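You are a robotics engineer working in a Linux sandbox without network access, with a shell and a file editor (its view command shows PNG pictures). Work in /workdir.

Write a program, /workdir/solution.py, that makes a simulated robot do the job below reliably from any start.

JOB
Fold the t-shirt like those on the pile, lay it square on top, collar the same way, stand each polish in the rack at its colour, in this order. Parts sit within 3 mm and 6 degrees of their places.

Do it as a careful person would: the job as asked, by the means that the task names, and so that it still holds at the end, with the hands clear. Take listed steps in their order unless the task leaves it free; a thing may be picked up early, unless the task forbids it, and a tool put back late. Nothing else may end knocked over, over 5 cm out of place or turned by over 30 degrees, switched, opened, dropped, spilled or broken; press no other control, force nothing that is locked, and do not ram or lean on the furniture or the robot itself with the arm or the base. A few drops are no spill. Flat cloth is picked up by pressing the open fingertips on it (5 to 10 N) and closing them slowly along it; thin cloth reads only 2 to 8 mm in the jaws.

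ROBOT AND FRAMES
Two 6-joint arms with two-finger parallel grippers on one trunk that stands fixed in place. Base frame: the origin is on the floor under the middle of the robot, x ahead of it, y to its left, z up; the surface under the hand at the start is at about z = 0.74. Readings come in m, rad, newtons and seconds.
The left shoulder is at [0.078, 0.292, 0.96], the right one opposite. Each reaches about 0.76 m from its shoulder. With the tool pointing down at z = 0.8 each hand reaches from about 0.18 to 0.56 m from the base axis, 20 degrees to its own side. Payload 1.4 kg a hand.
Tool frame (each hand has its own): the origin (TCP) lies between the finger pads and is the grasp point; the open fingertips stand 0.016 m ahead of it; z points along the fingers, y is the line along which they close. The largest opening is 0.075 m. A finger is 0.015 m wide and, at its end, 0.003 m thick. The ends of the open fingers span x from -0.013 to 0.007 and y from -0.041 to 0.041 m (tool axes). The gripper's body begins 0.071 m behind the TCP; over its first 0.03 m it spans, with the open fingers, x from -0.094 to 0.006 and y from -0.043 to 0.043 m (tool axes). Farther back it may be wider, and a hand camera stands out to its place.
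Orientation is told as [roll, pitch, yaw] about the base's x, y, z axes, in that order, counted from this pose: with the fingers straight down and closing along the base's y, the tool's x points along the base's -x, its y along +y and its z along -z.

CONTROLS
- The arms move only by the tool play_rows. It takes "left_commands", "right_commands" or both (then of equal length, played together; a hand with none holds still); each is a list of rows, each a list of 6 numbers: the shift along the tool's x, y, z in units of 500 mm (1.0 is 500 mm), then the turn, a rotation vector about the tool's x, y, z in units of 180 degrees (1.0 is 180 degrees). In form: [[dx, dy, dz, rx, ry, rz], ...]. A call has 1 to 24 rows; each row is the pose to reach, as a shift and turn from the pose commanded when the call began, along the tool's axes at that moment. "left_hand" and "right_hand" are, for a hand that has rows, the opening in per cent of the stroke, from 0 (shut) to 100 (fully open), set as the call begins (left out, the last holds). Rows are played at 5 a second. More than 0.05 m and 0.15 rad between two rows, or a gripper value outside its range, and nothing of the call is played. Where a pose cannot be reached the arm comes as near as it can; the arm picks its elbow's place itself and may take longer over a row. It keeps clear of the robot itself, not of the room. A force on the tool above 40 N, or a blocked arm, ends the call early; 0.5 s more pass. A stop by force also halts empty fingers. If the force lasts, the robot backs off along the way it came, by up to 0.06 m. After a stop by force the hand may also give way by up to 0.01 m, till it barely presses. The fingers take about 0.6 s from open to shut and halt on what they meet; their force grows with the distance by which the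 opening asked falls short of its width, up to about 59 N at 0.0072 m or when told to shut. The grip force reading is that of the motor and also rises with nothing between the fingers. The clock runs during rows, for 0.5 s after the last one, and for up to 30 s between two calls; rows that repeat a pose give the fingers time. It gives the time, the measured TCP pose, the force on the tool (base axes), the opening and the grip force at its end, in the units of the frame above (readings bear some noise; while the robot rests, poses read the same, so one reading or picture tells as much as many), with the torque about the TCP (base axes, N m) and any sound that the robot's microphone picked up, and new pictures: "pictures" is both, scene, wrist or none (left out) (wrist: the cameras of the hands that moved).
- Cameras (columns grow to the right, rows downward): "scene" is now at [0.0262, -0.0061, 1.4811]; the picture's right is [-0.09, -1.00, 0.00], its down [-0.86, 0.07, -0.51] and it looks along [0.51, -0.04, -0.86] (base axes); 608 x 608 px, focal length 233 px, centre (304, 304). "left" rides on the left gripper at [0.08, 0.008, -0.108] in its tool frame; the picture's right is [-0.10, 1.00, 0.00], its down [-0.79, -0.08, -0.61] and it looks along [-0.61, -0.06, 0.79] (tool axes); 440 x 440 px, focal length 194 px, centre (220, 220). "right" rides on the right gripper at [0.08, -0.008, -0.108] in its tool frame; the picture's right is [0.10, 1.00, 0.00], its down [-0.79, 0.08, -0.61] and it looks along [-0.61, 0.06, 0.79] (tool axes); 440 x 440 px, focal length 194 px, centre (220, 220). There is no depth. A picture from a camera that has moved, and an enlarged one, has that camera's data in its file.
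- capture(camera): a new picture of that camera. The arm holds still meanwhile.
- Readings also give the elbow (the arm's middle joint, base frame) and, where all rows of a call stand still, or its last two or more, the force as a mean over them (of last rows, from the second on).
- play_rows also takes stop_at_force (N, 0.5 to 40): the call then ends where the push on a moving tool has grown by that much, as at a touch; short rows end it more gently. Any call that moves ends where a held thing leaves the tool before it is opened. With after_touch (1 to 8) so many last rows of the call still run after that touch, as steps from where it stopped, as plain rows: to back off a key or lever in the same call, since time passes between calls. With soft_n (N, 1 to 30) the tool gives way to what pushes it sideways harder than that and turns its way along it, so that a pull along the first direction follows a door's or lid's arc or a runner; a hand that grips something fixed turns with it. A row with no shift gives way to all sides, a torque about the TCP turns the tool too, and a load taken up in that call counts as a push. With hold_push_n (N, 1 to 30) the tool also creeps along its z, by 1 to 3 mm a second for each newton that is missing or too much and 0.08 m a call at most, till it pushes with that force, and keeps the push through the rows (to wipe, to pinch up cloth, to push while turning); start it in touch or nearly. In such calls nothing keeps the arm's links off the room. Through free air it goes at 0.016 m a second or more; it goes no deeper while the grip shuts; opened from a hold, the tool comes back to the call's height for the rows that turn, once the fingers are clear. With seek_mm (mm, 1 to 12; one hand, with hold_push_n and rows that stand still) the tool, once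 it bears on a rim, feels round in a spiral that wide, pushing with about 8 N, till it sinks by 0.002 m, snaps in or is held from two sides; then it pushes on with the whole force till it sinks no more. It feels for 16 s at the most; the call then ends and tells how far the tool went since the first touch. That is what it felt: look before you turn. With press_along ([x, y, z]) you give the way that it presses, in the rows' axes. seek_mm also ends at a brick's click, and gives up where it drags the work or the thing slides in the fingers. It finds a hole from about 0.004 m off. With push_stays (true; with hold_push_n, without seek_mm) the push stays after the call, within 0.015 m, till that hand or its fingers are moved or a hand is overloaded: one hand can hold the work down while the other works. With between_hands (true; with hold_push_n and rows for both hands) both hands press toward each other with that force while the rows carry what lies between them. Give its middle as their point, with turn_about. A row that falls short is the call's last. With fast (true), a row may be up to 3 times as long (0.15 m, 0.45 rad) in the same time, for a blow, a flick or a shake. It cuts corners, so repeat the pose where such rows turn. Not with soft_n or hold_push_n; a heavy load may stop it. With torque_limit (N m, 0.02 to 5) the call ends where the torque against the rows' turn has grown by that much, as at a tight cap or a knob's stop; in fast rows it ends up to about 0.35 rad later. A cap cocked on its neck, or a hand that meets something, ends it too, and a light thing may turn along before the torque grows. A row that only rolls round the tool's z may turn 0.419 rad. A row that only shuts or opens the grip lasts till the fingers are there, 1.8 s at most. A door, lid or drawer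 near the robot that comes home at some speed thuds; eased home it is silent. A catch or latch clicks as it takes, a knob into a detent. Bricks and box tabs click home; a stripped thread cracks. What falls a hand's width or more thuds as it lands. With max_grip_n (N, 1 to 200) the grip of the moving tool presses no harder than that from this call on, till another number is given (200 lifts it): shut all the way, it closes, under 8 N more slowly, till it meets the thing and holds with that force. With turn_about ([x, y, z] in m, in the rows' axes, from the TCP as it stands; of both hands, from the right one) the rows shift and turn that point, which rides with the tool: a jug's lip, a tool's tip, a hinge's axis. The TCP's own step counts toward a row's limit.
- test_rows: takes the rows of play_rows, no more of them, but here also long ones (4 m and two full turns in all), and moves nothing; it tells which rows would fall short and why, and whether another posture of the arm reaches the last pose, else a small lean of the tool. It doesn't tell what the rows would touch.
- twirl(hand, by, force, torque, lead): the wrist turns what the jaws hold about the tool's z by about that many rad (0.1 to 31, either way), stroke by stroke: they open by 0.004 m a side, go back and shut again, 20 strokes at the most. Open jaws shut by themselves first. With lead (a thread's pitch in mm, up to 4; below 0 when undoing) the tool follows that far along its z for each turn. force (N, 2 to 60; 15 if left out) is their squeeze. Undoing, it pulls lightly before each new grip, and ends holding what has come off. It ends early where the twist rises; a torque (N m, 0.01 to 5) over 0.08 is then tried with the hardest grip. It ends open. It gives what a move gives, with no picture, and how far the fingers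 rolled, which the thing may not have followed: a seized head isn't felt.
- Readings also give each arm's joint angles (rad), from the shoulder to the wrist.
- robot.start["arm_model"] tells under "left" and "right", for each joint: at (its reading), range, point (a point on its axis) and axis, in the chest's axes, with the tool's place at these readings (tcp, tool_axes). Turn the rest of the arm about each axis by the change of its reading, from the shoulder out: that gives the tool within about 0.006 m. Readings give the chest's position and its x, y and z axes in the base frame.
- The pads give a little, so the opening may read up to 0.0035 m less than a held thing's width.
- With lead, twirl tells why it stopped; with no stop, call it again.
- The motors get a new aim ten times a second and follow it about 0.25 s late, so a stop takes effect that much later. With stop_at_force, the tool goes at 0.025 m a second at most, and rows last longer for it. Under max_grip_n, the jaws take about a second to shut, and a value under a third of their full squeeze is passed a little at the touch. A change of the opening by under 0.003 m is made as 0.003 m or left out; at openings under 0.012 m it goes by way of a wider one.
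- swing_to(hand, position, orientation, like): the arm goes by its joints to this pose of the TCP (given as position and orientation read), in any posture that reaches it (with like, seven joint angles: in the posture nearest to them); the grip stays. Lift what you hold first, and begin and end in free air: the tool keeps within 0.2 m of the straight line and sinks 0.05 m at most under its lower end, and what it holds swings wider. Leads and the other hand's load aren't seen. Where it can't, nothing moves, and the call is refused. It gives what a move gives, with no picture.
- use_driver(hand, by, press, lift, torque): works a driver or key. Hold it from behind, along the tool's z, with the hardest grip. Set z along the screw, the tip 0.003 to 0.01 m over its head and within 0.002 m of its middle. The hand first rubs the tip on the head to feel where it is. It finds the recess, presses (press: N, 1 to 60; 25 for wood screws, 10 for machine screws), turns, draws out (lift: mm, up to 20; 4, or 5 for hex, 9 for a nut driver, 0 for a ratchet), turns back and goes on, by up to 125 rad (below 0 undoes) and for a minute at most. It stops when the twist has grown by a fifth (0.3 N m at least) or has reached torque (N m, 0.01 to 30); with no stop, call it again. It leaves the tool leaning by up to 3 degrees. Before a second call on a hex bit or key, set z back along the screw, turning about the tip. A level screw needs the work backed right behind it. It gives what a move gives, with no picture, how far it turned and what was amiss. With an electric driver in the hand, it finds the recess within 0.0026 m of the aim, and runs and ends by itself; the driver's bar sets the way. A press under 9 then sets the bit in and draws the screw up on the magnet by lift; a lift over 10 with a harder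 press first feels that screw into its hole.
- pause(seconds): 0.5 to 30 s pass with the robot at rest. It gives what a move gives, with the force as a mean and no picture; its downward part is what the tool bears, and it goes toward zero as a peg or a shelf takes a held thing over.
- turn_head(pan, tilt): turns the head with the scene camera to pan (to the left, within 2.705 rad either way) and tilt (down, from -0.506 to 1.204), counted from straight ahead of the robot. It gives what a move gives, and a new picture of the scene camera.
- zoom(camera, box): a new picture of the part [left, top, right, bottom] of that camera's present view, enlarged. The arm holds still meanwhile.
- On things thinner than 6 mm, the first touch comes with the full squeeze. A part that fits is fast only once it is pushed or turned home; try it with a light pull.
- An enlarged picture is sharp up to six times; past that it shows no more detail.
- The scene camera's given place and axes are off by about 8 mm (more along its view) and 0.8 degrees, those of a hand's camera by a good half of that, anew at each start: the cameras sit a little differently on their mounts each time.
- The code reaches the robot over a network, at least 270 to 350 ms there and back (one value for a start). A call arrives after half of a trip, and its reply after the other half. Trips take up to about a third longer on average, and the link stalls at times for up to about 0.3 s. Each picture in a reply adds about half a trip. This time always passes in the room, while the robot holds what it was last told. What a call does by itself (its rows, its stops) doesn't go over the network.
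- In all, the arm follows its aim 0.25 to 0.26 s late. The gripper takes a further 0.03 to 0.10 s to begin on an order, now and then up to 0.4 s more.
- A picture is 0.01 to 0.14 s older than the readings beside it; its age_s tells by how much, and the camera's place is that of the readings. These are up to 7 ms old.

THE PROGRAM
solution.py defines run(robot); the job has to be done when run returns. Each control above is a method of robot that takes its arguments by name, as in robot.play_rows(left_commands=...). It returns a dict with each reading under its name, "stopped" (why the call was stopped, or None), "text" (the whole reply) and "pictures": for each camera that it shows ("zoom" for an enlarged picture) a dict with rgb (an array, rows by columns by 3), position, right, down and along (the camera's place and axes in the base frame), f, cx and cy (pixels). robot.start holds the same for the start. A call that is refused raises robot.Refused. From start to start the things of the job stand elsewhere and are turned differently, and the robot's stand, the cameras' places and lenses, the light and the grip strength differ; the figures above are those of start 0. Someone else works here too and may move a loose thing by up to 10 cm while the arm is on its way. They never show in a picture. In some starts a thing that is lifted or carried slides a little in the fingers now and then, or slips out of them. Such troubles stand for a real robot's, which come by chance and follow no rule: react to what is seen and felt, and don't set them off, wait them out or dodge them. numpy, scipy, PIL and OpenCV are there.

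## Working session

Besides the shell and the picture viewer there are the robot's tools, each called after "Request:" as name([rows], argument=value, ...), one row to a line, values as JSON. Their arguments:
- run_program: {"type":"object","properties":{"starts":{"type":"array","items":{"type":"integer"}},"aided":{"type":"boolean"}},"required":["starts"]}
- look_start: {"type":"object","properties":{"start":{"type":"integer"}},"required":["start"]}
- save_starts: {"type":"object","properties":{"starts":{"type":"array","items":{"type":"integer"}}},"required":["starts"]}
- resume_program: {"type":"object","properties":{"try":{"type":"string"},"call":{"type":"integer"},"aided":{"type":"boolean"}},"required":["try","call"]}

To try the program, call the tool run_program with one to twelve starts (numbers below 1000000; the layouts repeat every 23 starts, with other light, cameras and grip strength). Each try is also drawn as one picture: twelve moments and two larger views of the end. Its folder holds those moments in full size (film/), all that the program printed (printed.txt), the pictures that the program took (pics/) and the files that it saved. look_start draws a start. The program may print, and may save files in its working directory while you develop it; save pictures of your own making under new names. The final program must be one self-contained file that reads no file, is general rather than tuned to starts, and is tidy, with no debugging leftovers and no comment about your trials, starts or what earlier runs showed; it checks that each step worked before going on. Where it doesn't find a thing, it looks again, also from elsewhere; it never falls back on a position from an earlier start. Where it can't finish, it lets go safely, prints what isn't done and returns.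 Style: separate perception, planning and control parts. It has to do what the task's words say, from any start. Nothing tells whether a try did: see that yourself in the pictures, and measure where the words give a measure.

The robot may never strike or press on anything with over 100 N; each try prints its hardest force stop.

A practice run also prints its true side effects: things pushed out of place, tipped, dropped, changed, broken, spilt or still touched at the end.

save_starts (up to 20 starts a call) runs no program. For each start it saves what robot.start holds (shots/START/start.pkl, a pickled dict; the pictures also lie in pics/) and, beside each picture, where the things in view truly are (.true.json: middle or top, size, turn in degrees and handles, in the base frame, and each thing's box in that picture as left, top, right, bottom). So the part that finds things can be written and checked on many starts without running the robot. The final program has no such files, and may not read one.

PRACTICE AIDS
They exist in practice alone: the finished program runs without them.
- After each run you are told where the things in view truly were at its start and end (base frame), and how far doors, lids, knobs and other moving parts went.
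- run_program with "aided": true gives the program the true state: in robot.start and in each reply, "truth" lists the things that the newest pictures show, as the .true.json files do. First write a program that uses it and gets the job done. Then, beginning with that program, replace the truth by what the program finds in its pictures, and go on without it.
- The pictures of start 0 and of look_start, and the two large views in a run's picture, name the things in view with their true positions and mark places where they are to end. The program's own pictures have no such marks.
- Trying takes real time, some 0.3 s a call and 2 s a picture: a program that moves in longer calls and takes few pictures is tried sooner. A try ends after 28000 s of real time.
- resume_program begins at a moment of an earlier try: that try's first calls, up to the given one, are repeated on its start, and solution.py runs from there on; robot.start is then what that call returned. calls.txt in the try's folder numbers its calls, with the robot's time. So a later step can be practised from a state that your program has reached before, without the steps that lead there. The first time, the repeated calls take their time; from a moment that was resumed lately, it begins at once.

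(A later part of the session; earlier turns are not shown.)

```bash
cd /workdir && cat src/a_*.py src/b_*.py
```

```text
"""Folds a t-shirt onto a pile of folded ones and stands nail polishes in their rack.

The left hand cannot reach the pile, and a neat fold takes two hands. So the pile is slid to
where both hands reach, the shirt is folded onto it, and the pile is slid back to its place.

Lengths are in metres and angles in degrees unless a name says otherwise. A pose is a pair of the
fingertips' place and the tool's axes, both in the base frame.
"""
import collections
import contextlib
import copy

import cv2
import numpy as np
from scipy import ndimage, optimize, stats
from scipy.spatial.transform import Rotation

# ======================================================================================
# Geometry
# ======================================================================================
HANDS = ("left", "right")
UP = np.array([0.0, 0.0, 1.0])
TABLE = 0.74
TOOL_DOWN = np.diag([-1.0, 1.0, -1.0])
FULL_OPENING = 0.075
TIP = 0.016                                   # fingertips ahead of the TCP
LENS = np.array([0.08, 0.0, -0.108 - TIP])    # hand camera, from the fingertips in tool axes
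WAIST = {"left": np.array([0.06, 0.3, 0.96]),  # on each arm's upright axis, level with its shoulder
         "right": np.array([0.06, -0.3, 0.96])}
SHOULDER_OUT, UPPER_ARM, FOREARM, WRIST_LINK, WRIST_ZERO = 0.02, 0.264, 0.2523, 0.074, 1.331
HAND = np.array([0.044, 0.0, 0.166 + TIP])    # from the last two axes to the fingertips
STIFFNESS = np.array([80.0, 80.0, 80.0, 10.0, 10.0, 10.0])  # of the joints, N m / rad


class Trouble(Exception):
    """A step could not be done."""


def unit(angle):
    angle = np.radians(angle)
    return np.stack([np.cos(angle), np.sin(angle)], -1)


def bearing(vector):
    vector = np.asarray(vector)
    return np.degrees(np.arctan2(vector[..., 1], vector[..., 0]))


def wrap(angle):
    return (angle + 180) % 360 - 180


def length(vector):
    return np.linalg.norm(vector, axis=-1)


def normalised(vector):
    return vector / length(vector)[..., None]


def at_height(xy, z):
    xy = np.asarray(xy, float)
    return np.concatenate([xy, np.broadcast_to(z, xy.shape[:-1])[..., None]], -1)


def turn_between(first, second):
    """The rotation vector (rad, base axes) that takes one set of axes to another."""
    return Rotation.from_matrix(second @ first.T).as_rotvec()


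def turned(axes, rotation_vector):
    rotations = Rotation.from_rotvec(np.reshape(rotation_vector, (-1, 3))).as_matrix()
    return rotations.reshape(np.shape(rotation_vector) + (3,)) @ axes


class Frame:
    """A place on the table with a direction; its coordinates run ahead and to the left."""

    def __init__(self, origin, angle):
        self.origin, self.angle = np.array(origin[:2], float), float(angle)
        self.ahead, self.left, self.row = unit(angle), unit(angle + 90), np.r_[self.origin, angle]

    def point(self, ahead, left=0.0):
        return self.origin + np.multiply.outer(ahead, self.ahead) + np.multiply.outer(left, self.left)

    def to_base(self, local):
        local = np.asarray(local, float)
        return self.point(local[..., 0], local[..., 1])

    def to_local(self, xy):
        offset = np.asarray(xy)[..., :2] - self.origin
        return np.stack([offset @ self.ahead, offset @ self.left], -1)

    def moved(self, ahead=0.0, left=0.0, turn=0.0):
        return Frame(self.point(ahead, left), self.angle + turn)

    def towards(self, other, share):
        return Frame(self.origin + share * (other.origin - self.origin),
                     self.angle + share * wrap(other.angle - self.angle))

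    def near(self, other, distance, angle):
        return length(self.origin - other.origin) <= distance and abs(wrap(self.angle - other.angle)) <= angle


def tilted(axes, tilt):
    """Axes after the fingers have swung along the level vector tilt, by as many degrees as that is long."""
    tilt = np.radians(tilt)
    return turned(axes, np.stack([tilt[..., 1], -tilt[..., 0], 0 * tilt[..., 0]], -1))


def attitude(heading, tilt=(0.0, 0.0)):
    """Tool axes: fingers down with the camera behind as seen along heading, then tilted."""
    return tilted(turned(TOOL_DOWN, np.multiply.outer(np.radians(heading), UP)), tilt)


def raised(pose, height):
    return pose[0] + height * UP, pose[1]


def backed(pose, distance):
    return pose[0] - distance * pose[1][:, 2], pose[1]


def at_plate(x, y, z):
    """Whether a hand camera would meet the plate that the robot's arms stand on."""
    return (x < 0.21) & (abs(y) < 0.49) & (z < 0.92)


def posture(waist, place, axes):
    """Swing, reach and height of the wrist, and lean, side tilt and roll of the tool (rad)."""
    x, z = axes[..., 0], axes[..., 2]
    wrist = place - axes @ HAND - waist
    out = wrist[..., :2]
    radial = at_height(out / length(out)[..., None], 0.0)
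    lean = np.arctan2((z * radial).sum(-1), -z[..., 2])
    side = np.arcsin(np.clip((z * np.cross(UP, radial)).sum(-1), -1, 1))
    unrolled = -(np.cos(lean)[..., None] * radial + np.sin(lean)[..., None] * UP)
    roll = np.arctan2(-(np.cross(unrolled, x) * z).sum(-1), (unrolled * x).sum(-1))
    return np.array([np.arctan2(out[..., 1], out[..., 0]), length(out), wrist[..., 2], lean, side, roll])


def pose_of(waist, stance):
    """The inverse of posture."""
    swing, reach, height, lean, side, roll = stance
    radial = np.array([np.cos(swing), np.sin(swing), 0.0])
    unrolled = -(np.cos(lean) * radial + np.sin(lean) * UP)
    z = np.cos(side) * (np.sin(lean) * radial - np.cos(lean) * UP) + np.sin(side) * np.cross(UP, radial)
    x = np.cos(roll) * unrolled - np.sin(roll) * np.cross(z, unrolled)
    axes = np.stack([x, np.cross(z, x), z], 1)
    return waist + height * UP + reach * radial + axes @ HAND, axes


def arm_bend(stance):
    """Span from shoulder to forearm's end, the upper arm's slant and the wrist's pitch (rad)."""
    _, reach, height, lean, _, _ = stance
    out = reach - WRIST_LINK * np.sin(lean) - SHOULDER_OUT
    up = height + WRIST_LINK * np.cos(lean)
    span = np.hypot(out, up)
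    cosine = (UPPER_ARM ** 2 + span ** 2 - FOREARM ** 2) / (2 * UPPER_ARM * span)
    slant = np.arctan2(out, up) - np.arccos(np.clip(cosine, -1, 1))
    rise = np.arctan2(up - UPPER_ARM * np.cos(slant), out - UPPER_ARM * np.sin(slant))
    return span, slant, WRIST_ZERO - lean + rise


def joint_axes(waist, pose):
    """A point and a direction for each joint's axis, from the shoulder out."""
    stance = posture(waist, *pose)
    swing, reach, height, lean, _, _ = stance
    slant = arm_bend(stance)[1]
    radial = np.array([np.cos(swing), np.sin(swing), 0.0])
    across = np.array([-radial[1], radial[0], 0.0])
    shoulder = waist + SHOULDER_OUT * radial
    elbow = shoulder + UPPER_ARM * (np.sin(slant) * radial + np.cos(slant) * UP)
    wrist = waist + height * UP + reach * radial
    link = np.sin(lean) * radial - np.cos(lean) * UP
    return (np.array([waist, shoulder, elbow, wrist - WRIST_LINK * link, wrist, wrist]),
            np.array([UP, across, across, across, np.cross(link, across), pose[1][:, 2]]))


def bent(pose, joints, turns):
    """The pose after each of the joints has turned by so much (rad)."""
    place, axes = pose
    rotations = Rotation.from_rotvec(joints[1] * turns[:, None]).as_matrix()
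    for point, rotation in zip(joints[0][::-1], rotations[::-1]):
        place, axes = point + rotation @ (place - point), rotation @ axes
    return place, axes


class Arm:
    """What an arm can reach, and how its true poses differ from those that it reads.

    error holds the six joints' offsets, a shift of the whole arm, its droop with reach, and the
    shift and turn of the camera on its mount. short is how far the fingertips stand back from
    where that puts them, which only a touch can tell.
    """
    ERROR_SPREAD = np.array([0.012] * 3 + [0.05] * 3 + [0.015, 0.015, 0.008, 0.012] + [0.003] * 3 + [0.005] * 3)
    USUAL_DROOP = 0.02

    def __init__(self, hand, error=np.zeros(16)):
        self.hand, self.error, self.short = hand, error, 0.0
        self.waist = WAIST[hand] + error[6:9]

    def offsets(self, joints):
        reach = length((joints[0][3] - joints[0][0])[:2])
        return self.error[:6] + self.error[9] * (reach - 0.35) * np.eye(6)[1]

    def true(self, reading):
        pose = reading[0] + self.error[6:9], reading[1]
        joints = joint_axes(self.waist, pose)
        return backed(bent(pose, joints, self.offsets(joints)), self.short)

    def reading(self, pose):
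        pose = backed(pose, -self.short)
        joints = joint_axes(self.waist, pose)
        place, axes = bent(pose, joints, -self.offsets(joints))
        return place - self.error[6:9], axes

    def camera_error(self, reading, lens):
        """Shift and turn from where the hand camera is said to be to where it is."""
        place, axes = backed(self.true(reading), -self.short)
        true_lens = place + axes @ (reading[1].T @ (lens - reading[0]) + self.error[10:13])
        return np.r_[true_lens - lens, turn_between(reading[1], turned(axes, axes @ self.error[13:]))]

    def bearing(self, place):
        return bearing(np.asarray(place)[..., :2] - self.waist[:2])

    def reaches(self, place, axes, span_limit=0.5):
        stance = posture(self.waist, place, axes)
        span, _, pitch = arm_bend(stance)
        lens = place + axes @ LENS
        return ((span < span_limit) & (span > 0.17) & (abs(pitch) < 1.42) & (abs(stance[4]) < 1.4)
                & (abs(stance[5]) < 2.02 - abs(self.error[5])) & (lens[..., 2] > TABLE + 0.032)
                & ~at_plate(*np.moveaxis(lens, -1, 0)))

    def nearest(self, place, axes, span_limit=0.5, level=False):
        """The reachable pose at a place that is tilted least from the axes wanted; if asked, with level jaws."""
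        place, best = np.asarray(place, float), np.zeros(2)
        if not self.reaches(place, axes, span_limit):
            for step, count in ((6.0, 20), (1.0, 12)):
                steps = step * np.arange(-count, count + 1)
                tilts = best + (np.outer(steps, unit(bearing(axes[:, 1]) + 90)) if level
                                else np.stack(np.meshgrid(steps, steps), -1).reshape(-1, 2))
                tilts = tilts[self.reaches(place, tilted(axes, tilts), span_limit)]
                if not len(tilts):
                    raise Trouble(f"the {self.hand} hand cannot reach {np.round(place, 2)}")
                best = tilts[length(tilts).argmin()]
        return place, tilted(axes, best)

    def pressing(self, pose, force, contact=None):
        """The pose to aim at so that the soft arm, held up at pose, bears with force (N) on a contact or its tips."""
        points, axes = joints = joint_axes(self.waist, pose)
        levers = (pose[0] if contact is None else contact) - points
        return bent(pose, joints, (np.cross(levers, force) * axes).sum(1) / STIFFNESS)


# ======================================================================================
# Perception
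# ======================================================================================
PLATE = np.array([[-0.0823, -0.431], [0.159, -0.431], [0.159, 0.4332], [-0.0823, 0.4332]])  # the robot's own
PLATE_TOP = 0.8647
CLOTH_TOP = TABLE + 0.003
PILE_LENGTH, PILE_WIDTH, PILE_TOP = 0.244, 0.215, TABLE + 0.042
PILE_PRINT = (-0.046, 0.004)      # where the print lies on a folded shirt
LAID_TOP, LAID_PRINT = PILE_TOP + 0.022, (-0.03, 0.0)  # the same for the new shirt on the pile
CELL = 0.0015
PRINT_GRID = 0.002 * np.stack(np.mgrid[-28:29, -28:29], -1)


class Picture:
    """A picture with its camera. Colours are given relative to that of the table top."""

    def __init__(self, data, table_colour=1.0):
        self.rgb = data["rgb"].astype(np.float32) / np.float32(table_colour)
        self.position = np.array(data["position"], float)
        self.axes = np.array([data["right"], data["down"], data["along"]], float)
        self.focal, self.centre = data["f"], np.array([data["cx"], data["cy"]]) - 0.5

    def corrected(self, error):
        """The same picture with its camera shifted by error[:3] and turned by error[3:]."""
        other = copy.copy(self)
        other.position, other.axes = self.position + error[:3], turned(self.axes.T, error[3:]).T
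        return other

    def pixels(self, points):
        seen = (np.asarray(points) - self.position) @ self.axes.T
        return self.centre + self.focal * seen[..., :2] / np.maximum(seen[..., 2:], 1e-4)

    def rays(self, pixels):
        return at_height((pixels - self.centre) / self.focal, 1.0) @ self.axes

    def on_level(self, pixels, z):
        rays = self.rays(pixels)
        return (self.position + rays * (z - self.position[2]) / rays[..., 2:])[..., :2]

    def colours(self, points):
        """The colours seen at points in space; not a number outside the picture."""
        pixels = self.pixels(points).astype(np.float32)
        flat = pixels.reshape(-1, pixels.shape[-2], 2)
        colours = cv2.remap(self.rgb, flat, None, cv2.INTER_LINEAR, borderValue=(np.nan,) * 3)
        return colours.reshape(*pixels.shape[:-1], 3)


def table_colour(data):
    """The colour that the table top has in a camera's picture."""
    colours = Picture(data).colours(at_height(grid(Frame((0.53, -0.1), 0), 0.28, 0.55, 0.01), TABLE)).reshape(-1, 3)
    return np.median(colours[(colours[:, 0] > 0.95 * colours[:, 1]) & (colours[:, 0] > 90)], 0)


def greenness(colours):
    return np.nan_to_num((colours[..., 1] - colours[..., 0]) / (colours[..., 1] + colours[..., 0] + 0.1))


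def grid(frame, ahead, left, step):
    return frame.to_base(np.stack(np.mgrid[-ahead:ahead:step, -left:left:step], -1))


def robust_fit(residuals, start, scales=(10, 3, 1)):
    for scale in scales:
        start = optimize.least_squares(residuals, start, loss="cauchy", f_scale=scale, x_scale=0.01, max_nfev=25).x
    return start


def outline_points(corners, spacing, margin):
    """Points along an anticlockwise polygon, with the outward normal at each."""
    points, normals = [], []
    for first, second in zip(corners, np.roll(corners, -1, 0)):
        side = Frame(first, bearing(second - first))
        places = side.point(np.arange(margin, length(second - first) - margin, spacing))
        points.append(places)
        normals.append(np.tile(-side.left, (len(places), 1)))
    return np.concatenate(points), np.concatenate(normals)


def find_edges(picture, points, normals, z, measure, reach, least):
    """Searches along each normal for the steepest rise of measure; gives pixels and which were found."""
    offsets = np.arange(-reach, reach, 0.0005)
    lines = at_height(points[:, None] + offsets[:, None] * normals[:, None], z)
    slopes = np.nan_to_num(ndimage.gaussian_filter1d(measure(picture.colours(lines)), 3, axis=1, order=1))
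    best, rows = slopes.argmax(1), np.arange(len(points))
    found = (best > 6) & (best < len(offsets) - 7) & (slopes[rows, best] > least)
    return picture.pixels(lines[rows, best])[found], found


def head_camera_error(picture):
< truncated lines 345-523 >
...te((picture.rgb[..., 1] < 0.33).astype(np.uint8), np.ones((7, 7), np.uint8))
    light = cv2.dilate((picture.rgb[..., 0] > 0.6).astype(np.uint8), np.ones((7, 7), np.uint8))
    pixels = []
    for down, right in ((1, 0), (0, 1)):
        here, there = green[:-1, :-1], green[down:green.shape[0] - 1 + down, right:green.shape[1] - 1 + right]
        rows, columns = np.nonzero((here * there < 0) & (light > dark)[:-1, :-1])
        share = here[rows, columns] / (here[rows, columns] - there[rows, columns])
        pixels.append(np.c_[columns + right * share, rows + down * share])
    return np.concatenate(pixels)


def calibrated(hand, views, target):
    """The arm's errors, from pairs of its reading and its camera's picture of the target."""
    edges = []
    for _, picture in views:
        pixels = green_edge(picture)
        pixels = pixels[picture.rays(pixels)[:, 2] < -0.3]
        edges.append(pixels[::max(1, len(pixels) // 250)])
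    usual = Arm.USUAL_DROOP * np.eye(16)[9]

    def misses(error):
        arm, found = Arm(hand, error), []
        for (reading, picture), pixels in zip(views, edges):
            picture = picture.corrected(arm.camera_error(reading, picture.position))
            places = picture.on_level(pixels, CLOTH_TOP)
            found.append(target.distance(places) / (0.001 + 0.008 * length(places - picture.position[:2])))
        return np.concatenate(found)

    def residuals(error, scale):
        off = misses(error)
        return np.r_[0.25 * off / np.sqrt(1 + (off / scale) ** 2), (error - usual) / Arm.ERROR_SPREAD]

    error = usual
    for scale in (20, 8, 3, 1.2):
        error = optimize.least_squares(residuals, error, args=(scale,), x_scale=Arm.ERROR_SPREAD, max_nfev=8).x
    return Arm(hand, error), np.mean(abs(misses(error)) < 1.5)



RACK_TOP, RACK_SIZE = TABLE + 0.02, np.array([0.15, 0.11])
HOLES = np.array([(0.05, 0.032), (0.0, 0.032), (-0.05, 0.032), (0.025, -0.0202), (-0.025, -0.0202)])
DOTS, HOLE_RADIUS, HOLE_DEPTH, DOT_RADIUS = HOLES - (0.0, 0.0225), 0.0126, 0.01, 0.006
BOTTLE_HEIGHT, BOTTLE_RADIUS, CAP_RADIUS, LABEL = 0.052, 0.012, 0.0075, (0.0118, 0.0212)
BOTTLE_SPREAD = np.array([0.003, 0.003, 0.003, 0.025, 0.025, 0.0])
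POLISH_AREA = Frame((0.48, 0.25), 0), 0.34, 0.33


def hue(colours):
    return normalised(np.nan_to_num(colours, nan=1.0) + np.float32(0.05))


def peaks(scores, apart, least):
    """The cells of a map that are the highest within so many cells, the highest first."""
    cells = np.argwhere((scores == ndimage.maximum_filter(scores, 2 * apart + 1)) & (scores > least))
    return [tuple(cell) for cell in sorted(cells, key=lambda cell: -scores[tuple(cell)])]


def spot_kernel(spots, radius, angle, step):
    """A filter that takes the mean over round spots on the rack, turned by angle."""
    reach = int(0.09 / step)
    kernel = np.zeros((2 * reach + 1,) * 2, np.float32)
    for row, column in np.rint(Frame((0, 0), angle).to_base(spots) / step).astype(int) + reach:
        cv2.circle(kernel, (int(column), int(row)), round(radius / step), 1, -1)
    return kernel / kernel.sum()


def search_rack(picture, area, last):
    """The frame in which holes and dots stand out from the wood in the rack's pattern, and how well they do.
    As bottles hide the pattern, the frame in which the rack was last seen is favoured."""
    step = 0.002
    places = grid(*area, step)
    colours = np.nan_to_num(picture.colours(at_height(places, RACK_TOP)), nan=1.0)
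    wood = cv2.medianBlur(np.clip(128 * colours, 0, 255).astype(np.uint8), 25) / np.float32(128)
    painted = np.minimum(length(hue(colours) - hue(wood)) / 0.12, 1)
    unlike = np.maximum(painted, np.clip(3 - 3 * length(colours) / (length(wood) + 0.01), 0, 1))
    bare = np.r_[HOLES + (0.025, 0), HOLES - (0.025, 0), DOTS + (0.013, 0), DOTS - (0.013, 0)]
    found = []
    for angle in range(0, 360, 4):
        dots, holes, between = (spot_kernel(spots, radius, angle, step)
                                for spots, radius in ((DOTS, 0.003), (HOLES, 0.009), (bare, 0.002)))
        scores = cv2.filter2D(painted, -1, 0.5 * dots) + cv2.filter2D(unlike, -1, 0.5 * holes - between)
        if last and abs(wrap(angle - last.angle)) < 10:
            scores += 0.2 * (length(places - last.origin) < 0.012)
        cell = np.unravel_index(scores.argmax(), scores.shape)
        found.append((Frame(places[cell], angle + area[0].angle), scores[cell]))
    return max(found, key=lambda pair: pair[1])


def rings(middles, radius, angles):
    """Points on level circles, with the tangent at each."""
    points = np.reshape(middles, (-1, 1, 3)) + at_height(radius * unit(angles), 0.0)
    return points.reshape(-1, 3), np.tile(at_height(unit(angles + 90), 0.0), (len(points), 1))


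def joined(parts):
    return tuple(np.concatenate(column) for column in zip(*parts))


def rack_outline(sides=False):
    """Points and tangents on the rims of the holes and dots, and if asked on the edges of the rack's top."""
    points, normals = outline_points(RACK_SIZE / 2 * [(1, 1), (-1, 1), (-1, -1), (1, -1)], 0.007, 0.01)
    return joined([rings(at_height(HOLES, 0.0), HOLE_RADIUS, np.arange(0, 360, 12)),
                   rings(at_height(DOTS, 0.0007), DOT_RADIUS, np.arange(0, 360, 15))]
                  + [(at_height(points, 0.0), np.cross(UP, at_height(normals, 0.0)))] * sides)


def bottle_outline(viewpoint):
    """The edges of a bottle's foot, label and cap, and its sides, as seen from a point in its own axes."""
    facing, label = bearing(viewpoint), BOTTLE_RADIUS + 0.0003
    edges = (0.0004, BOTTLE_RADIUS - 0.0007, 21), (LABEL[0], label, 11), (LABEL[1], label, 11), (0.03, CAP_RADIUS, 11)
    parts = [rings(height * UP, radius, facing + np.linspace(-65, 65, count)) for height, radius, count in edges]
    parts.append(rings(BOTTLE_HEIGHT * UP, CAP_RADIUS - 0.001, facing + np.linspace(135, 225, 7)))
    for radius, heights in ((BOTTLE_RADIUS, (0.003, 0.009)), (label, (0.013, 0.02)), (CAP_RADIUS, (0.032, 0.0355))):
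        graze = np.degrees(np.arccos(radius / length(viewpoint[:2])))
        sides, _ = rings(np.outer(np.linspace(*heights, 7), UP), radius, facing + np.array([-graze, graze]))
        parts.append((sides, np.tile(UP, (len(sides), 1))))
    return joined(parts)


def edge_planes(picture, points, tangents, reach):
    """Looks for the edge within reach of each point of an outline.

    Gives which points have one, and the normals of the planes through the camera that touch those edges."""
    rays = points - picture.position
    across = normalised(np.cross(tangents, rays))
    pixel = length(rays).mean() / picture.focal
    blur, offsets = max(pixel, reach / 6), np.linspace(-1.5 * reach, 1.5 * reach, 61)
    lines = rays[:, None] + offsets[:, None] * across[:, None]
    colours = np.mean([picture.colours(picture.position + lines + along * tangents[:, None])
                       for along in np.linspace(-0.0006, 0.0006, 5)], 0)
    sigma = blur / (offsets[1] - offsets[0])
    slopes = ndimage.gaussian_filter1d(hue(colours) * 2 + np.sqrt(colours), sigma, axis=1, order=1, mode="nearest")
    steps = np.nan_to_num(2.5 * sigma * length(slopes))
    summit = (steps >= ndimage.maximum_filter1d(steps, 5, axis=1)) & (abs(offsets) <= reach) & (steps > 0.025)
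    best = (summit * np.sqrt(steps) * np.exp(-0.5 * (offsets / reach) ** 2)).argmax(1)
    rows = np.nonzero(summit.any(1))[0]
    return rows, normalised(np.cross(tangents[rows], lines[rows, best[rows]]))


def fit_outline(picture, pose, outline, spread, reaches):
    """Moves a thing till its outline lies on edges in the picture; spread tells how far it is likely to be off.

    Gives its pose and the share of the outline that was found."""
    def moved(shares):
        return pose[0] + shares[:3] * spread[:3], turned(pose[1], shares[3:] * spread[3:])

    (points, tangents), shares = outline, np.zeros(6)
    for reach in reaches:
        place, axes = moved(shares)
        rows, planes = edge_planes(picture, place + points @ axes.T, tangents @ axes.T, reach)

        def misses(shares):
            place, axes = moved(shares)
            return ((place + points[rows] @ axes.T - picture.position) * planes).sum(1) / (0.2 * reach)

        def residuals(shares):
            off = misses(shares)
            return np.r_[off / np.sqrt(1 + off ** 2 / 2), shares]

        shares = optimize.least_squares(residuals, shares, max_nfev=12).x
    return moved(shares), np.sum(abs(misses(shares)) < 2) / len(points)


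def flat_pose(frame, z):
    return at_height(frame.origin, z), turned(np.eye(3), np.radians(frame.angle) * UP)


def rim_of(rack, hole):
    """The middle of a hole's rim, given the rack's pose."""
    return rack[0] + rack[1] @ np.r_[HOLES[hole], 0.0]


class Rack:
    """The rack's frame, and how much of its outline was seen there."""

    def __init__(self, picture, last=None):
        frame, self.likeness = search_rack(picture, POLISH_AREA, last)
        (place, axes), _ = fit_outline(picture, flat_pose(frame, RACK_TOP), rack_outline(),
                                       np.array([0.01, 0.01, 0, 0, 0, 0.1]), (0.005, 0.003, 0.002))
        self.frame = Frame(place, bearing(axes[:, 0]))
        self.seats = at_height(self.frame.to_base(HOLES), RACK_TOP - HOLE_DEPTH)
        self.colours = picture.colours(at_height(self.frame.to_base(DOTS), RACK_TOP)[None])[0]

    def covers(self, place, margin=0.0):
        return (abs(self.frame.to_local(place)) < RACK_SIZE / 2 + margin).all(-1)


def find_bottles(picture):
    """The bottles that stand on the table, told by their white caps: the place and the colour of each."""
    places = grid(*POLISH_AREA, 0.002)
    away = unit(bearing(places - picture.position[:2]))

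    def seen(beyond, aside, height):
        return picture.colours(at_height(places + beyond * away + aside * away[..., ::-1] * (-1, 1), TABLE + height))

    def white(*where):
        colours = np.nan_to_num(seen(*where))
        return np.clip(6 * (colours[..., 2] - colours[..., 0]), 0, 1) * (colours[..., 0] > 0.7)

    def unlike_table(*where):
        return np.minimum(length(np.nan_to_num(seen(*where), nan=1.0) - 1) / 0.4, 1)

    cap = np.mean([white(0, aside, height) for aside in (-0.0045, 0.0045) for height in (0.036, 0.045, 0.053)], 0)
    round_cap = np.mean([white(0, -0.0115, 0.048), white(0, 0.0115, 0.048), white(0.008, 0, 0.056)], 0)
    body = np.mean([unlike_table(0, aside, height) for aside in (-0.009, 0.009) for height in (0.004, 0.024)], 0)
    scores = ndimage.gaussian_filter(cap - 0.7 * round_cap + 0.5 * (body - 1), 1)
    shoulder = np.median([seen(-0.011, aside, 0.0255) for aside in (-0.004, 0, 0.004)], 0)
    return [(at_height(places[cell], TABLE), shoulder[cell], scores[cell]) for cell in peaks(scores, 10, 0.55)]


def in_sight(picture, points, balls):
    """Which points are in the picture and not hidden by balls, given as rows of middle and radius."""
    pixels = picture.pixels(points)
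    rays, middles = normalised(points - picture.position), balls[:, :3] - picture.position
    nearer = rays @ middles.T < length(points - picture.position)[:, None]
    hidden = nearer & (length(np.cross(rays[:, None], middles)) < balls[:, 3])
    return ((pixels > 8) & (pixels < picture.rgb.shape[0] - 8)).all(1) & ~hidden.any(1)


def shifted_onto_edges(picture, pose, outline, shifts):
    """A thing's pose after the one of some shifts that brings most of its outline onto edges in the picture."""
    points, tangents = pose[0] + outline[0] @ pose[1].T, outline[1] @ pose[1].T
    shades = hue(picture.rgb) * 2 + np.sqrt(picture.rgb)
    along = normalised(picture.pixels(points + 0.001 * tangents) - picture.pixels(points))
    pixels = picture.pixels(points + shifts[:, None]).astype(np.float32)
    right, down = (cv2.remap(ndimage.gaussian_filter(shades, (1.2, 1.2, 0), order), pixels, None, cv2.INTER_LINEAR)
                   for order in ((0, 1, 0), (1, 0, 0)))
    strengths = np.minimum(length(right * along[:, 1:] - down * along[:, :1]), 0.03)
    return pose[0] + shifts[strengths.sum(1).argmax()], pose[1]


def shifts_within(reaches, step):
    counts = [round(reach / step) for reach in reaches]
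    return step * np.stack(np.meshgrid(*(np.arange(-count, count + 1) for count in counts)), -1).reshape(-1, 3)


def fit_bottle(picture, pose, reaches):
    """A bottle's pose within reach of a guess in x, y and z, and the share of its outline that was found."""
    outline = bottle_outline((picture.position - pose[0]) @ pose[1])
    ray = normalised(pose[0] + 0.02 * UP - picture.position)
    shifts = shifts_within(reaches, 0.001)
    if reaches[2]:
        shifts = shifts[abs(shifts @ ray) < 0.0006]
    return fit_outline(picture, shifted_onto_edges(picture, pose, outline, shifts), outline, BOTTLE_SPREAD,
                       (0.002, 0.0012, 0.0006))


def refit_bottle(close_up, pose):
    outline = bottle_outline((close_up.position - pose[0]) @ pose[1])
    return fit_outline(close_up, pose, outline, BOTTLE_SPREAD, (0.003, 0.0015, 0.0006))


def fit_rack(picture, pose, balls, rise):
    """The rack's pose near a guess whose height may be off by rise, and the share that was found of what
    balls leave in sight of it."""
    def outline(pose):
        points, tangents = rack_outline(sides=True)
        seen = in_sight(picture, pose[0] + points @ pose[1].T, balls)
        return points[seen], tangents[seen]

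    if len(outline(pose)[0]) < 30:
        return pose, 0.0
    pose = shifted_onto_edges(picture, pose, outline(pose), shifts_within((0.016, 0.016, rise), 0.0015))
    spread = np.array([0.003, 0.003, rise / 2, 0.02, 0.02, 0.02])
    return fit_outline(picture, pose, outline(pose), spread, (0.003, 0.002, 0.0012))


def hiding(hand, feet):
    """Balls that cover the fingers and the bottles with these feet."""
    return np.array([np.r_[backed(hand, back)[0], 0.016 + 0.4 * back] for back in (0.01, 0.03, 0.06)]
                    + [np.r_[foot + height * UP, radius] for foot in feet
                       for height, radius in ((0.011, 0.0155), (0.022, 0.0145), (0.035, 0.011), (0.047, 0.012))])


def bottles_by_colour(picture, rack, colours):
    """Where the foot of each bottle that is seen stands, by the number of its hole."""
    found = find_bottles(picture)[:len(colours) + 2]
    if not found:
        return {}
    unlike = length(hue(colours)[:, None] - hue(np.array([bottle[1] for bottle in found])))
    feet = {}
    for hole, index in zip(*optimize.linear_sum_assignment(unlike - 0.2 * np.array([bottle[2] for bottle in found]))):
        if unlike[hole, index] < 0.2:
            cap = picture.pixels(found[index][0] + 0.044 * UP)
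            seated, on_top = (at_height(picture.on_level(cap, z + 0.044), z) for z in (RACK_TOP - HOLE_DEPTH, RACK_TOP))
            feet[hole] = (seated if length(rack.seats - seated).min() < 0.007
                          else on_top if rack.covers(on_top) else found[index][0])
    return feet
```

```bash
cd /workdir && sed -n 88,275p src/b_perception.py
```

```text
def head_camera_error(picture):
    """How far the head camera is from where it is said to be, judged by the robot's own plate."""
    points, normals = outline_points(PLATE, 0.006, 0.012)
    pixels, found = find_edges(picture, points, normals, PLATE_TOP, lambda c: c.mean(-1), 0.04, 0.007)
    if found.sum() < 60:
        return np.zeros(6)

    def residuals(error):
        off = picture.corrected(error).on_level(pixels, PLATE_TOP) - points[found]
        return np.r_[(off * normals[found]).sum(1) / 0.001, error[:3] / 0.008, error[3:] / 0.012]

    return robust_fit(residuals, np.zeros(6))


class Garment:
    """A patch of green cloth seen from above: its points and the middle of its print."""

    def __init__(self, points, emblem):
        self.points, self.emblem = points, emblem

    def ends(self, frame, offsets):
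        """How far ahead the cloth ends, on lines that run at these offsets to the left."""
        local = frame.to_local(self.points)
        strips = [local[abs(local[:, 1] - offset) < 0.003, 0] for offset in offsets]
        return np.array([strip.max() if len(strip) else np.nan for strip in strips])

    def edge(self, frame, offsets):
        """The straight edge ahead of a frame: how far off it is, and by how much it is turned."""
        ends = self.ends(frame, offsets)
        offsets, ends = offsets[np.isfinite(ends)], ends[np.isfinite(ends)]
        if len(ends) < 4:
            raise Trouble("an edge of the shirt is hidden")
        slope, distance = stats.siegelslopes(ends, offsets)
        return distance, -np.degrees(np.arctan(slope))


def patches(mask, least):
    """The connected parts of a mask that have at least so many cells, the largest first."""
    labels, _ = ndimage.label(mask)
    sizes = np.bincount(labels.ravel())
    return [labels == index for index in sizes.argsort()[::-1] if index and sizes[index] >= least]


def cloth_map(picture, middle, reach, z):
    """Places on a level, and which of them show cloth and which its white print."""
    places = grid(Frame(middle, 0), *reach, CELL)
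    colours = picture.colours(at_height(places, z))
    cloth = ndimage.binary_fill_holes(ndimage.binary_opening(greenness(colours) > 0.22, iterations=2))
    return places, cloth, ndimage.binary_opening(cloth & (colours[..., 0] > 0.6), iterations=2)


def find_garment(picture, middle, reach, z):
    """The largest garment within reach of a place."""
    places, cloth, white = cloth_map(picture, middle, reach, z)
    for patch in patches(cloth, 0.015 / CELL ** 2):
        return Garment(places[patch], places[(patches(patch & white, 1) + [patch])[0]].mean(0))
    raise Trouble("no garment is in sight")


def find_emblems(picture, middle, reach, z):
    """The middles of the prints within reach of a place, the nearest first."""
    places, _, white = cloth_map(picture, middle, (reach, reach), z)
    return sorted((places[patch].mean(0) for patch in patches(white, 0.0015 / CELL ** 2)),
                  key=lambda place: length(place - middle))


class Shirt:
    """The measures of the shirt as it lies flat. Its frame is at the middle of the hem."""

    def __init__(self, picture, garment):
        frame = Frame(garment.emblem, bearing(garment.emblem - garment.points.mean(0)))
        for _ in range(2):
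            hem, hem_turn = garment.edge(frame.moved(turn=180), np.arange(-0.12, 0.121, 0.01))
            body = np.arange(0.03, 0.22, 0.01) - hem
            left, left_turn = garment.edge(frame.moved(body.mean(), turn=90), body.mean() - body)
            right, right_turn = garment.edge(frame.moved(body.mean(), turn=-90), body - body.mean())
            frame = frame.moved(body.mean(), (left - right) / 2, (hem_turn + left_turn + right_turn) / 3)
        self.frame = frame.moved(-garment.edge(frame.moved(turn=180), np.arange(-0.12, 0.121, 0.01))[0])
        self.points = at_height(garment.points[::11], CLOTH_TOP)
        local = self.frame.to_local(garment.points)
        self.width, self.length = left + right, local[:, 0].max()
        self.emblem = self.frame.to_local(garment.emblem)
        self.pattern = print_pattern(picture, Frame(garment.emblem, self.frame.angle), CLOTH_TOP)


def print_pattern(picture, frame, z):
    """The red channel round a print, smoothed and scaled so that a product of two is their likeness."""
    red = np.nan_to_num(picture.colours(at_height(frame.to_base(PRINT_GRID), z))[..., 0])
    red = cv2.GaussianBlur(red, (0, 0), 1.2)[length(PRINT_GRID) < 0.052]
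    red = red - red.mean()
    return red / (length(red) + 1e-9)


def find_print(picture, pattern, place, z, angles):
    """The frame of the print that lies near a place, and how like the pattern it is (up to 1)."""
    def unlikeness(x):
        return -print_pattern(picture, Frame(place + x[:2] / 1000, x[2]), z) @ pattern

    start = min((np.array([0, 0, angle]) for angle in angles), key=unlikeness)
    fit = optimize.minimize(unlikeness, start, method="Nelder-Mead",
                            options=dict(initial_simplex=start + 4 * np.eye(4, 3), xatol=0.1, fatol=1e-4))
    return Frame(place + fit.x[:2] / 1000, fit.x[2]), -fit.fun


class PileMark:
    """The print on top of the pile, by which the pile is found again."""

    def __init__(self, pattern, z, offset):
        self.pattern, self.z, self.offset = pattern, z, np.asarray(offset)

    def find(self, picture, expected, reach, turn):
        """The pile's frame, if it is within reach and turn of the one expected."""
        angles = expected.angle + np.arange(-turn, turn + 1, 6)
        found = [find_print(picture, self.pattern, place, self.z, angles)
                 for place in find_emblems(picture, expected.to_base(self.offset), reach + 0.07, self.z)]
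        mark, likeness = max(found, key=lambda pair: pair[1], default=(None, 0.0))
        self.likeness = likeness  #DBG
        return mark.moved(*-self.offset) if likeness > 0.7 else None


class HalfFolded:
    """The shirt after its first fold. Its frame is at what will be the middle of the folded shirt."""
    TOP = TABLE + 0.008

    def __init__(self, picture, garment, shirt):
        emblem, self.likeness = find_print(picture, shirt.pattern, garment.emblem, self.TOP, np.arange(0, 360, 6))
        distance, turn = garment.edge(emblem.moved(turn=180), np.arange(-0.13, 0.131, 0.01))
        fold = emblem.moved(-distance, 0, turn)
        fold = fold.moved(0, fold.to_local(emblem.origin)[1] - shirt.emblem[1])
        self.frame, self.points = fold.moved(PILE_LENGTH / 2), at_height(garment.points[::11], CLOTH_TOP)
        self.length = np.nanmax(garment.ends(fold, np.arange(-0.1, 0.101, 0.01)))
        self.garment = garment

    def end_at(self, left):
        """How far ahead of the middle the cloth ends, so far to the left of it."""
        return np.nan_to_num(self.garment.ends(self.frame, [left])[0])


def lies_neatly(picture, pile, shirt):
    """Whether the shirt's print shows on the pile, smooth, square and in its place, and no cloth hangs far over."""
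    laid = PileMark(shirt.pattern, LAID_TOP, LAID_PRINT).find(picture, pile, 0.05, 30)
    if not laid:
        return False
    cloth = find_garment(picture, pile.origin, (0.25, 0.25), LAID_TOP - 0.008)
    overhang = abs(pile.to_local(cloth.points)).max(0) - (PILE_LENGTH / 2, PILE_WIDTH / 2)
    log('NEAT', (1000 * pile.to_local(laid.origin)).round(), round(laid.angle - pile.angle, 1), (1000 * overhang).round())  #DBG
    return laid.near(pile, 0.025, 8) and overhang.max() < 0.025


def pile_points(pile):
    return at_height(grid(pile, PILE_LENGTH / 2 - 0.02, PILE_WIDTH / 2 - 0.02, 0.005).reshape(-1, 2), PILE_TOP)


def has_moved(picture, points):
    """Whether the bare table shows at many of the points at which there was cloth."""
    red, green, blue = np.nan_to_num(picture.colours(points)).T
    log('BARE', np.mean((red > 0.5) & (abs(red - green) < 0.1 * red) & (abs(red - blue) < 0.15 * red)))  #DBG
    return np.mean((red > 0.5) & (abs(red - green) < 0.1 * red) & (abs(red - blue) < 0.15 * red)) > 0.025


class Target:
    """The flat shirt as a calibration target: the distance from each place to an edge of its green."""
    STEP = 0.001

    def __init__(self, picture, shirt):
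        places = grid(Frame(shirt.frame.point(shirt.length / 2), 0), 0.36, 0.36, self.STEP)
        green = greenness(picture.colours(at_height(places, CLOTH_TOP))) > 0.22
        green = patches(green, 1)[0]
        inside, outside = ndimage.distance_transform_edt(green), ndimage.distance_transform_edt(~green)
        self.corner = places[0, 0]
        self.distances = ndimage.gaussian_filter(np.where(green, 0.5 - inside, outside - 0.5), 1) * self.STEP

    def distance(self, xy):
        return ndimage.map_coordinates(self.distances, ((xy - self.corner) / self.STEP).T, order=1, mode="nearest")


def green_edge(picture):
    """Pixels where green cloth borders on something light, to a fraction of a pixel."""
    green = cv2.GaussianBlur(greenness(picture.rgb), (0, 0), 0.8) - 0.22
    dark = cv2.dilate((picture.rgb[..., 1] < 0.33).astype(np.uint8), np.ones((7, 7), np.uint8))
    light = cv2.dilate((picture.rgb[..., 0] > 0.6).astype(np.uint8), np.ones((7, 7), np.uint8))
    pixels = []
    for down, right in ((1, 0), (0, 1)):
        here, there = green[:-1, :-1], green[down:green.shape[0] - 1 + down, right:green.shape[1] - 1 + right]
        rows, columns = np.nonzero((here * there < 0) & (light > dark)[:-1, :-1])
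        share = here[rows, columns] / (here[rows, columns] - there[rows, columns])
```

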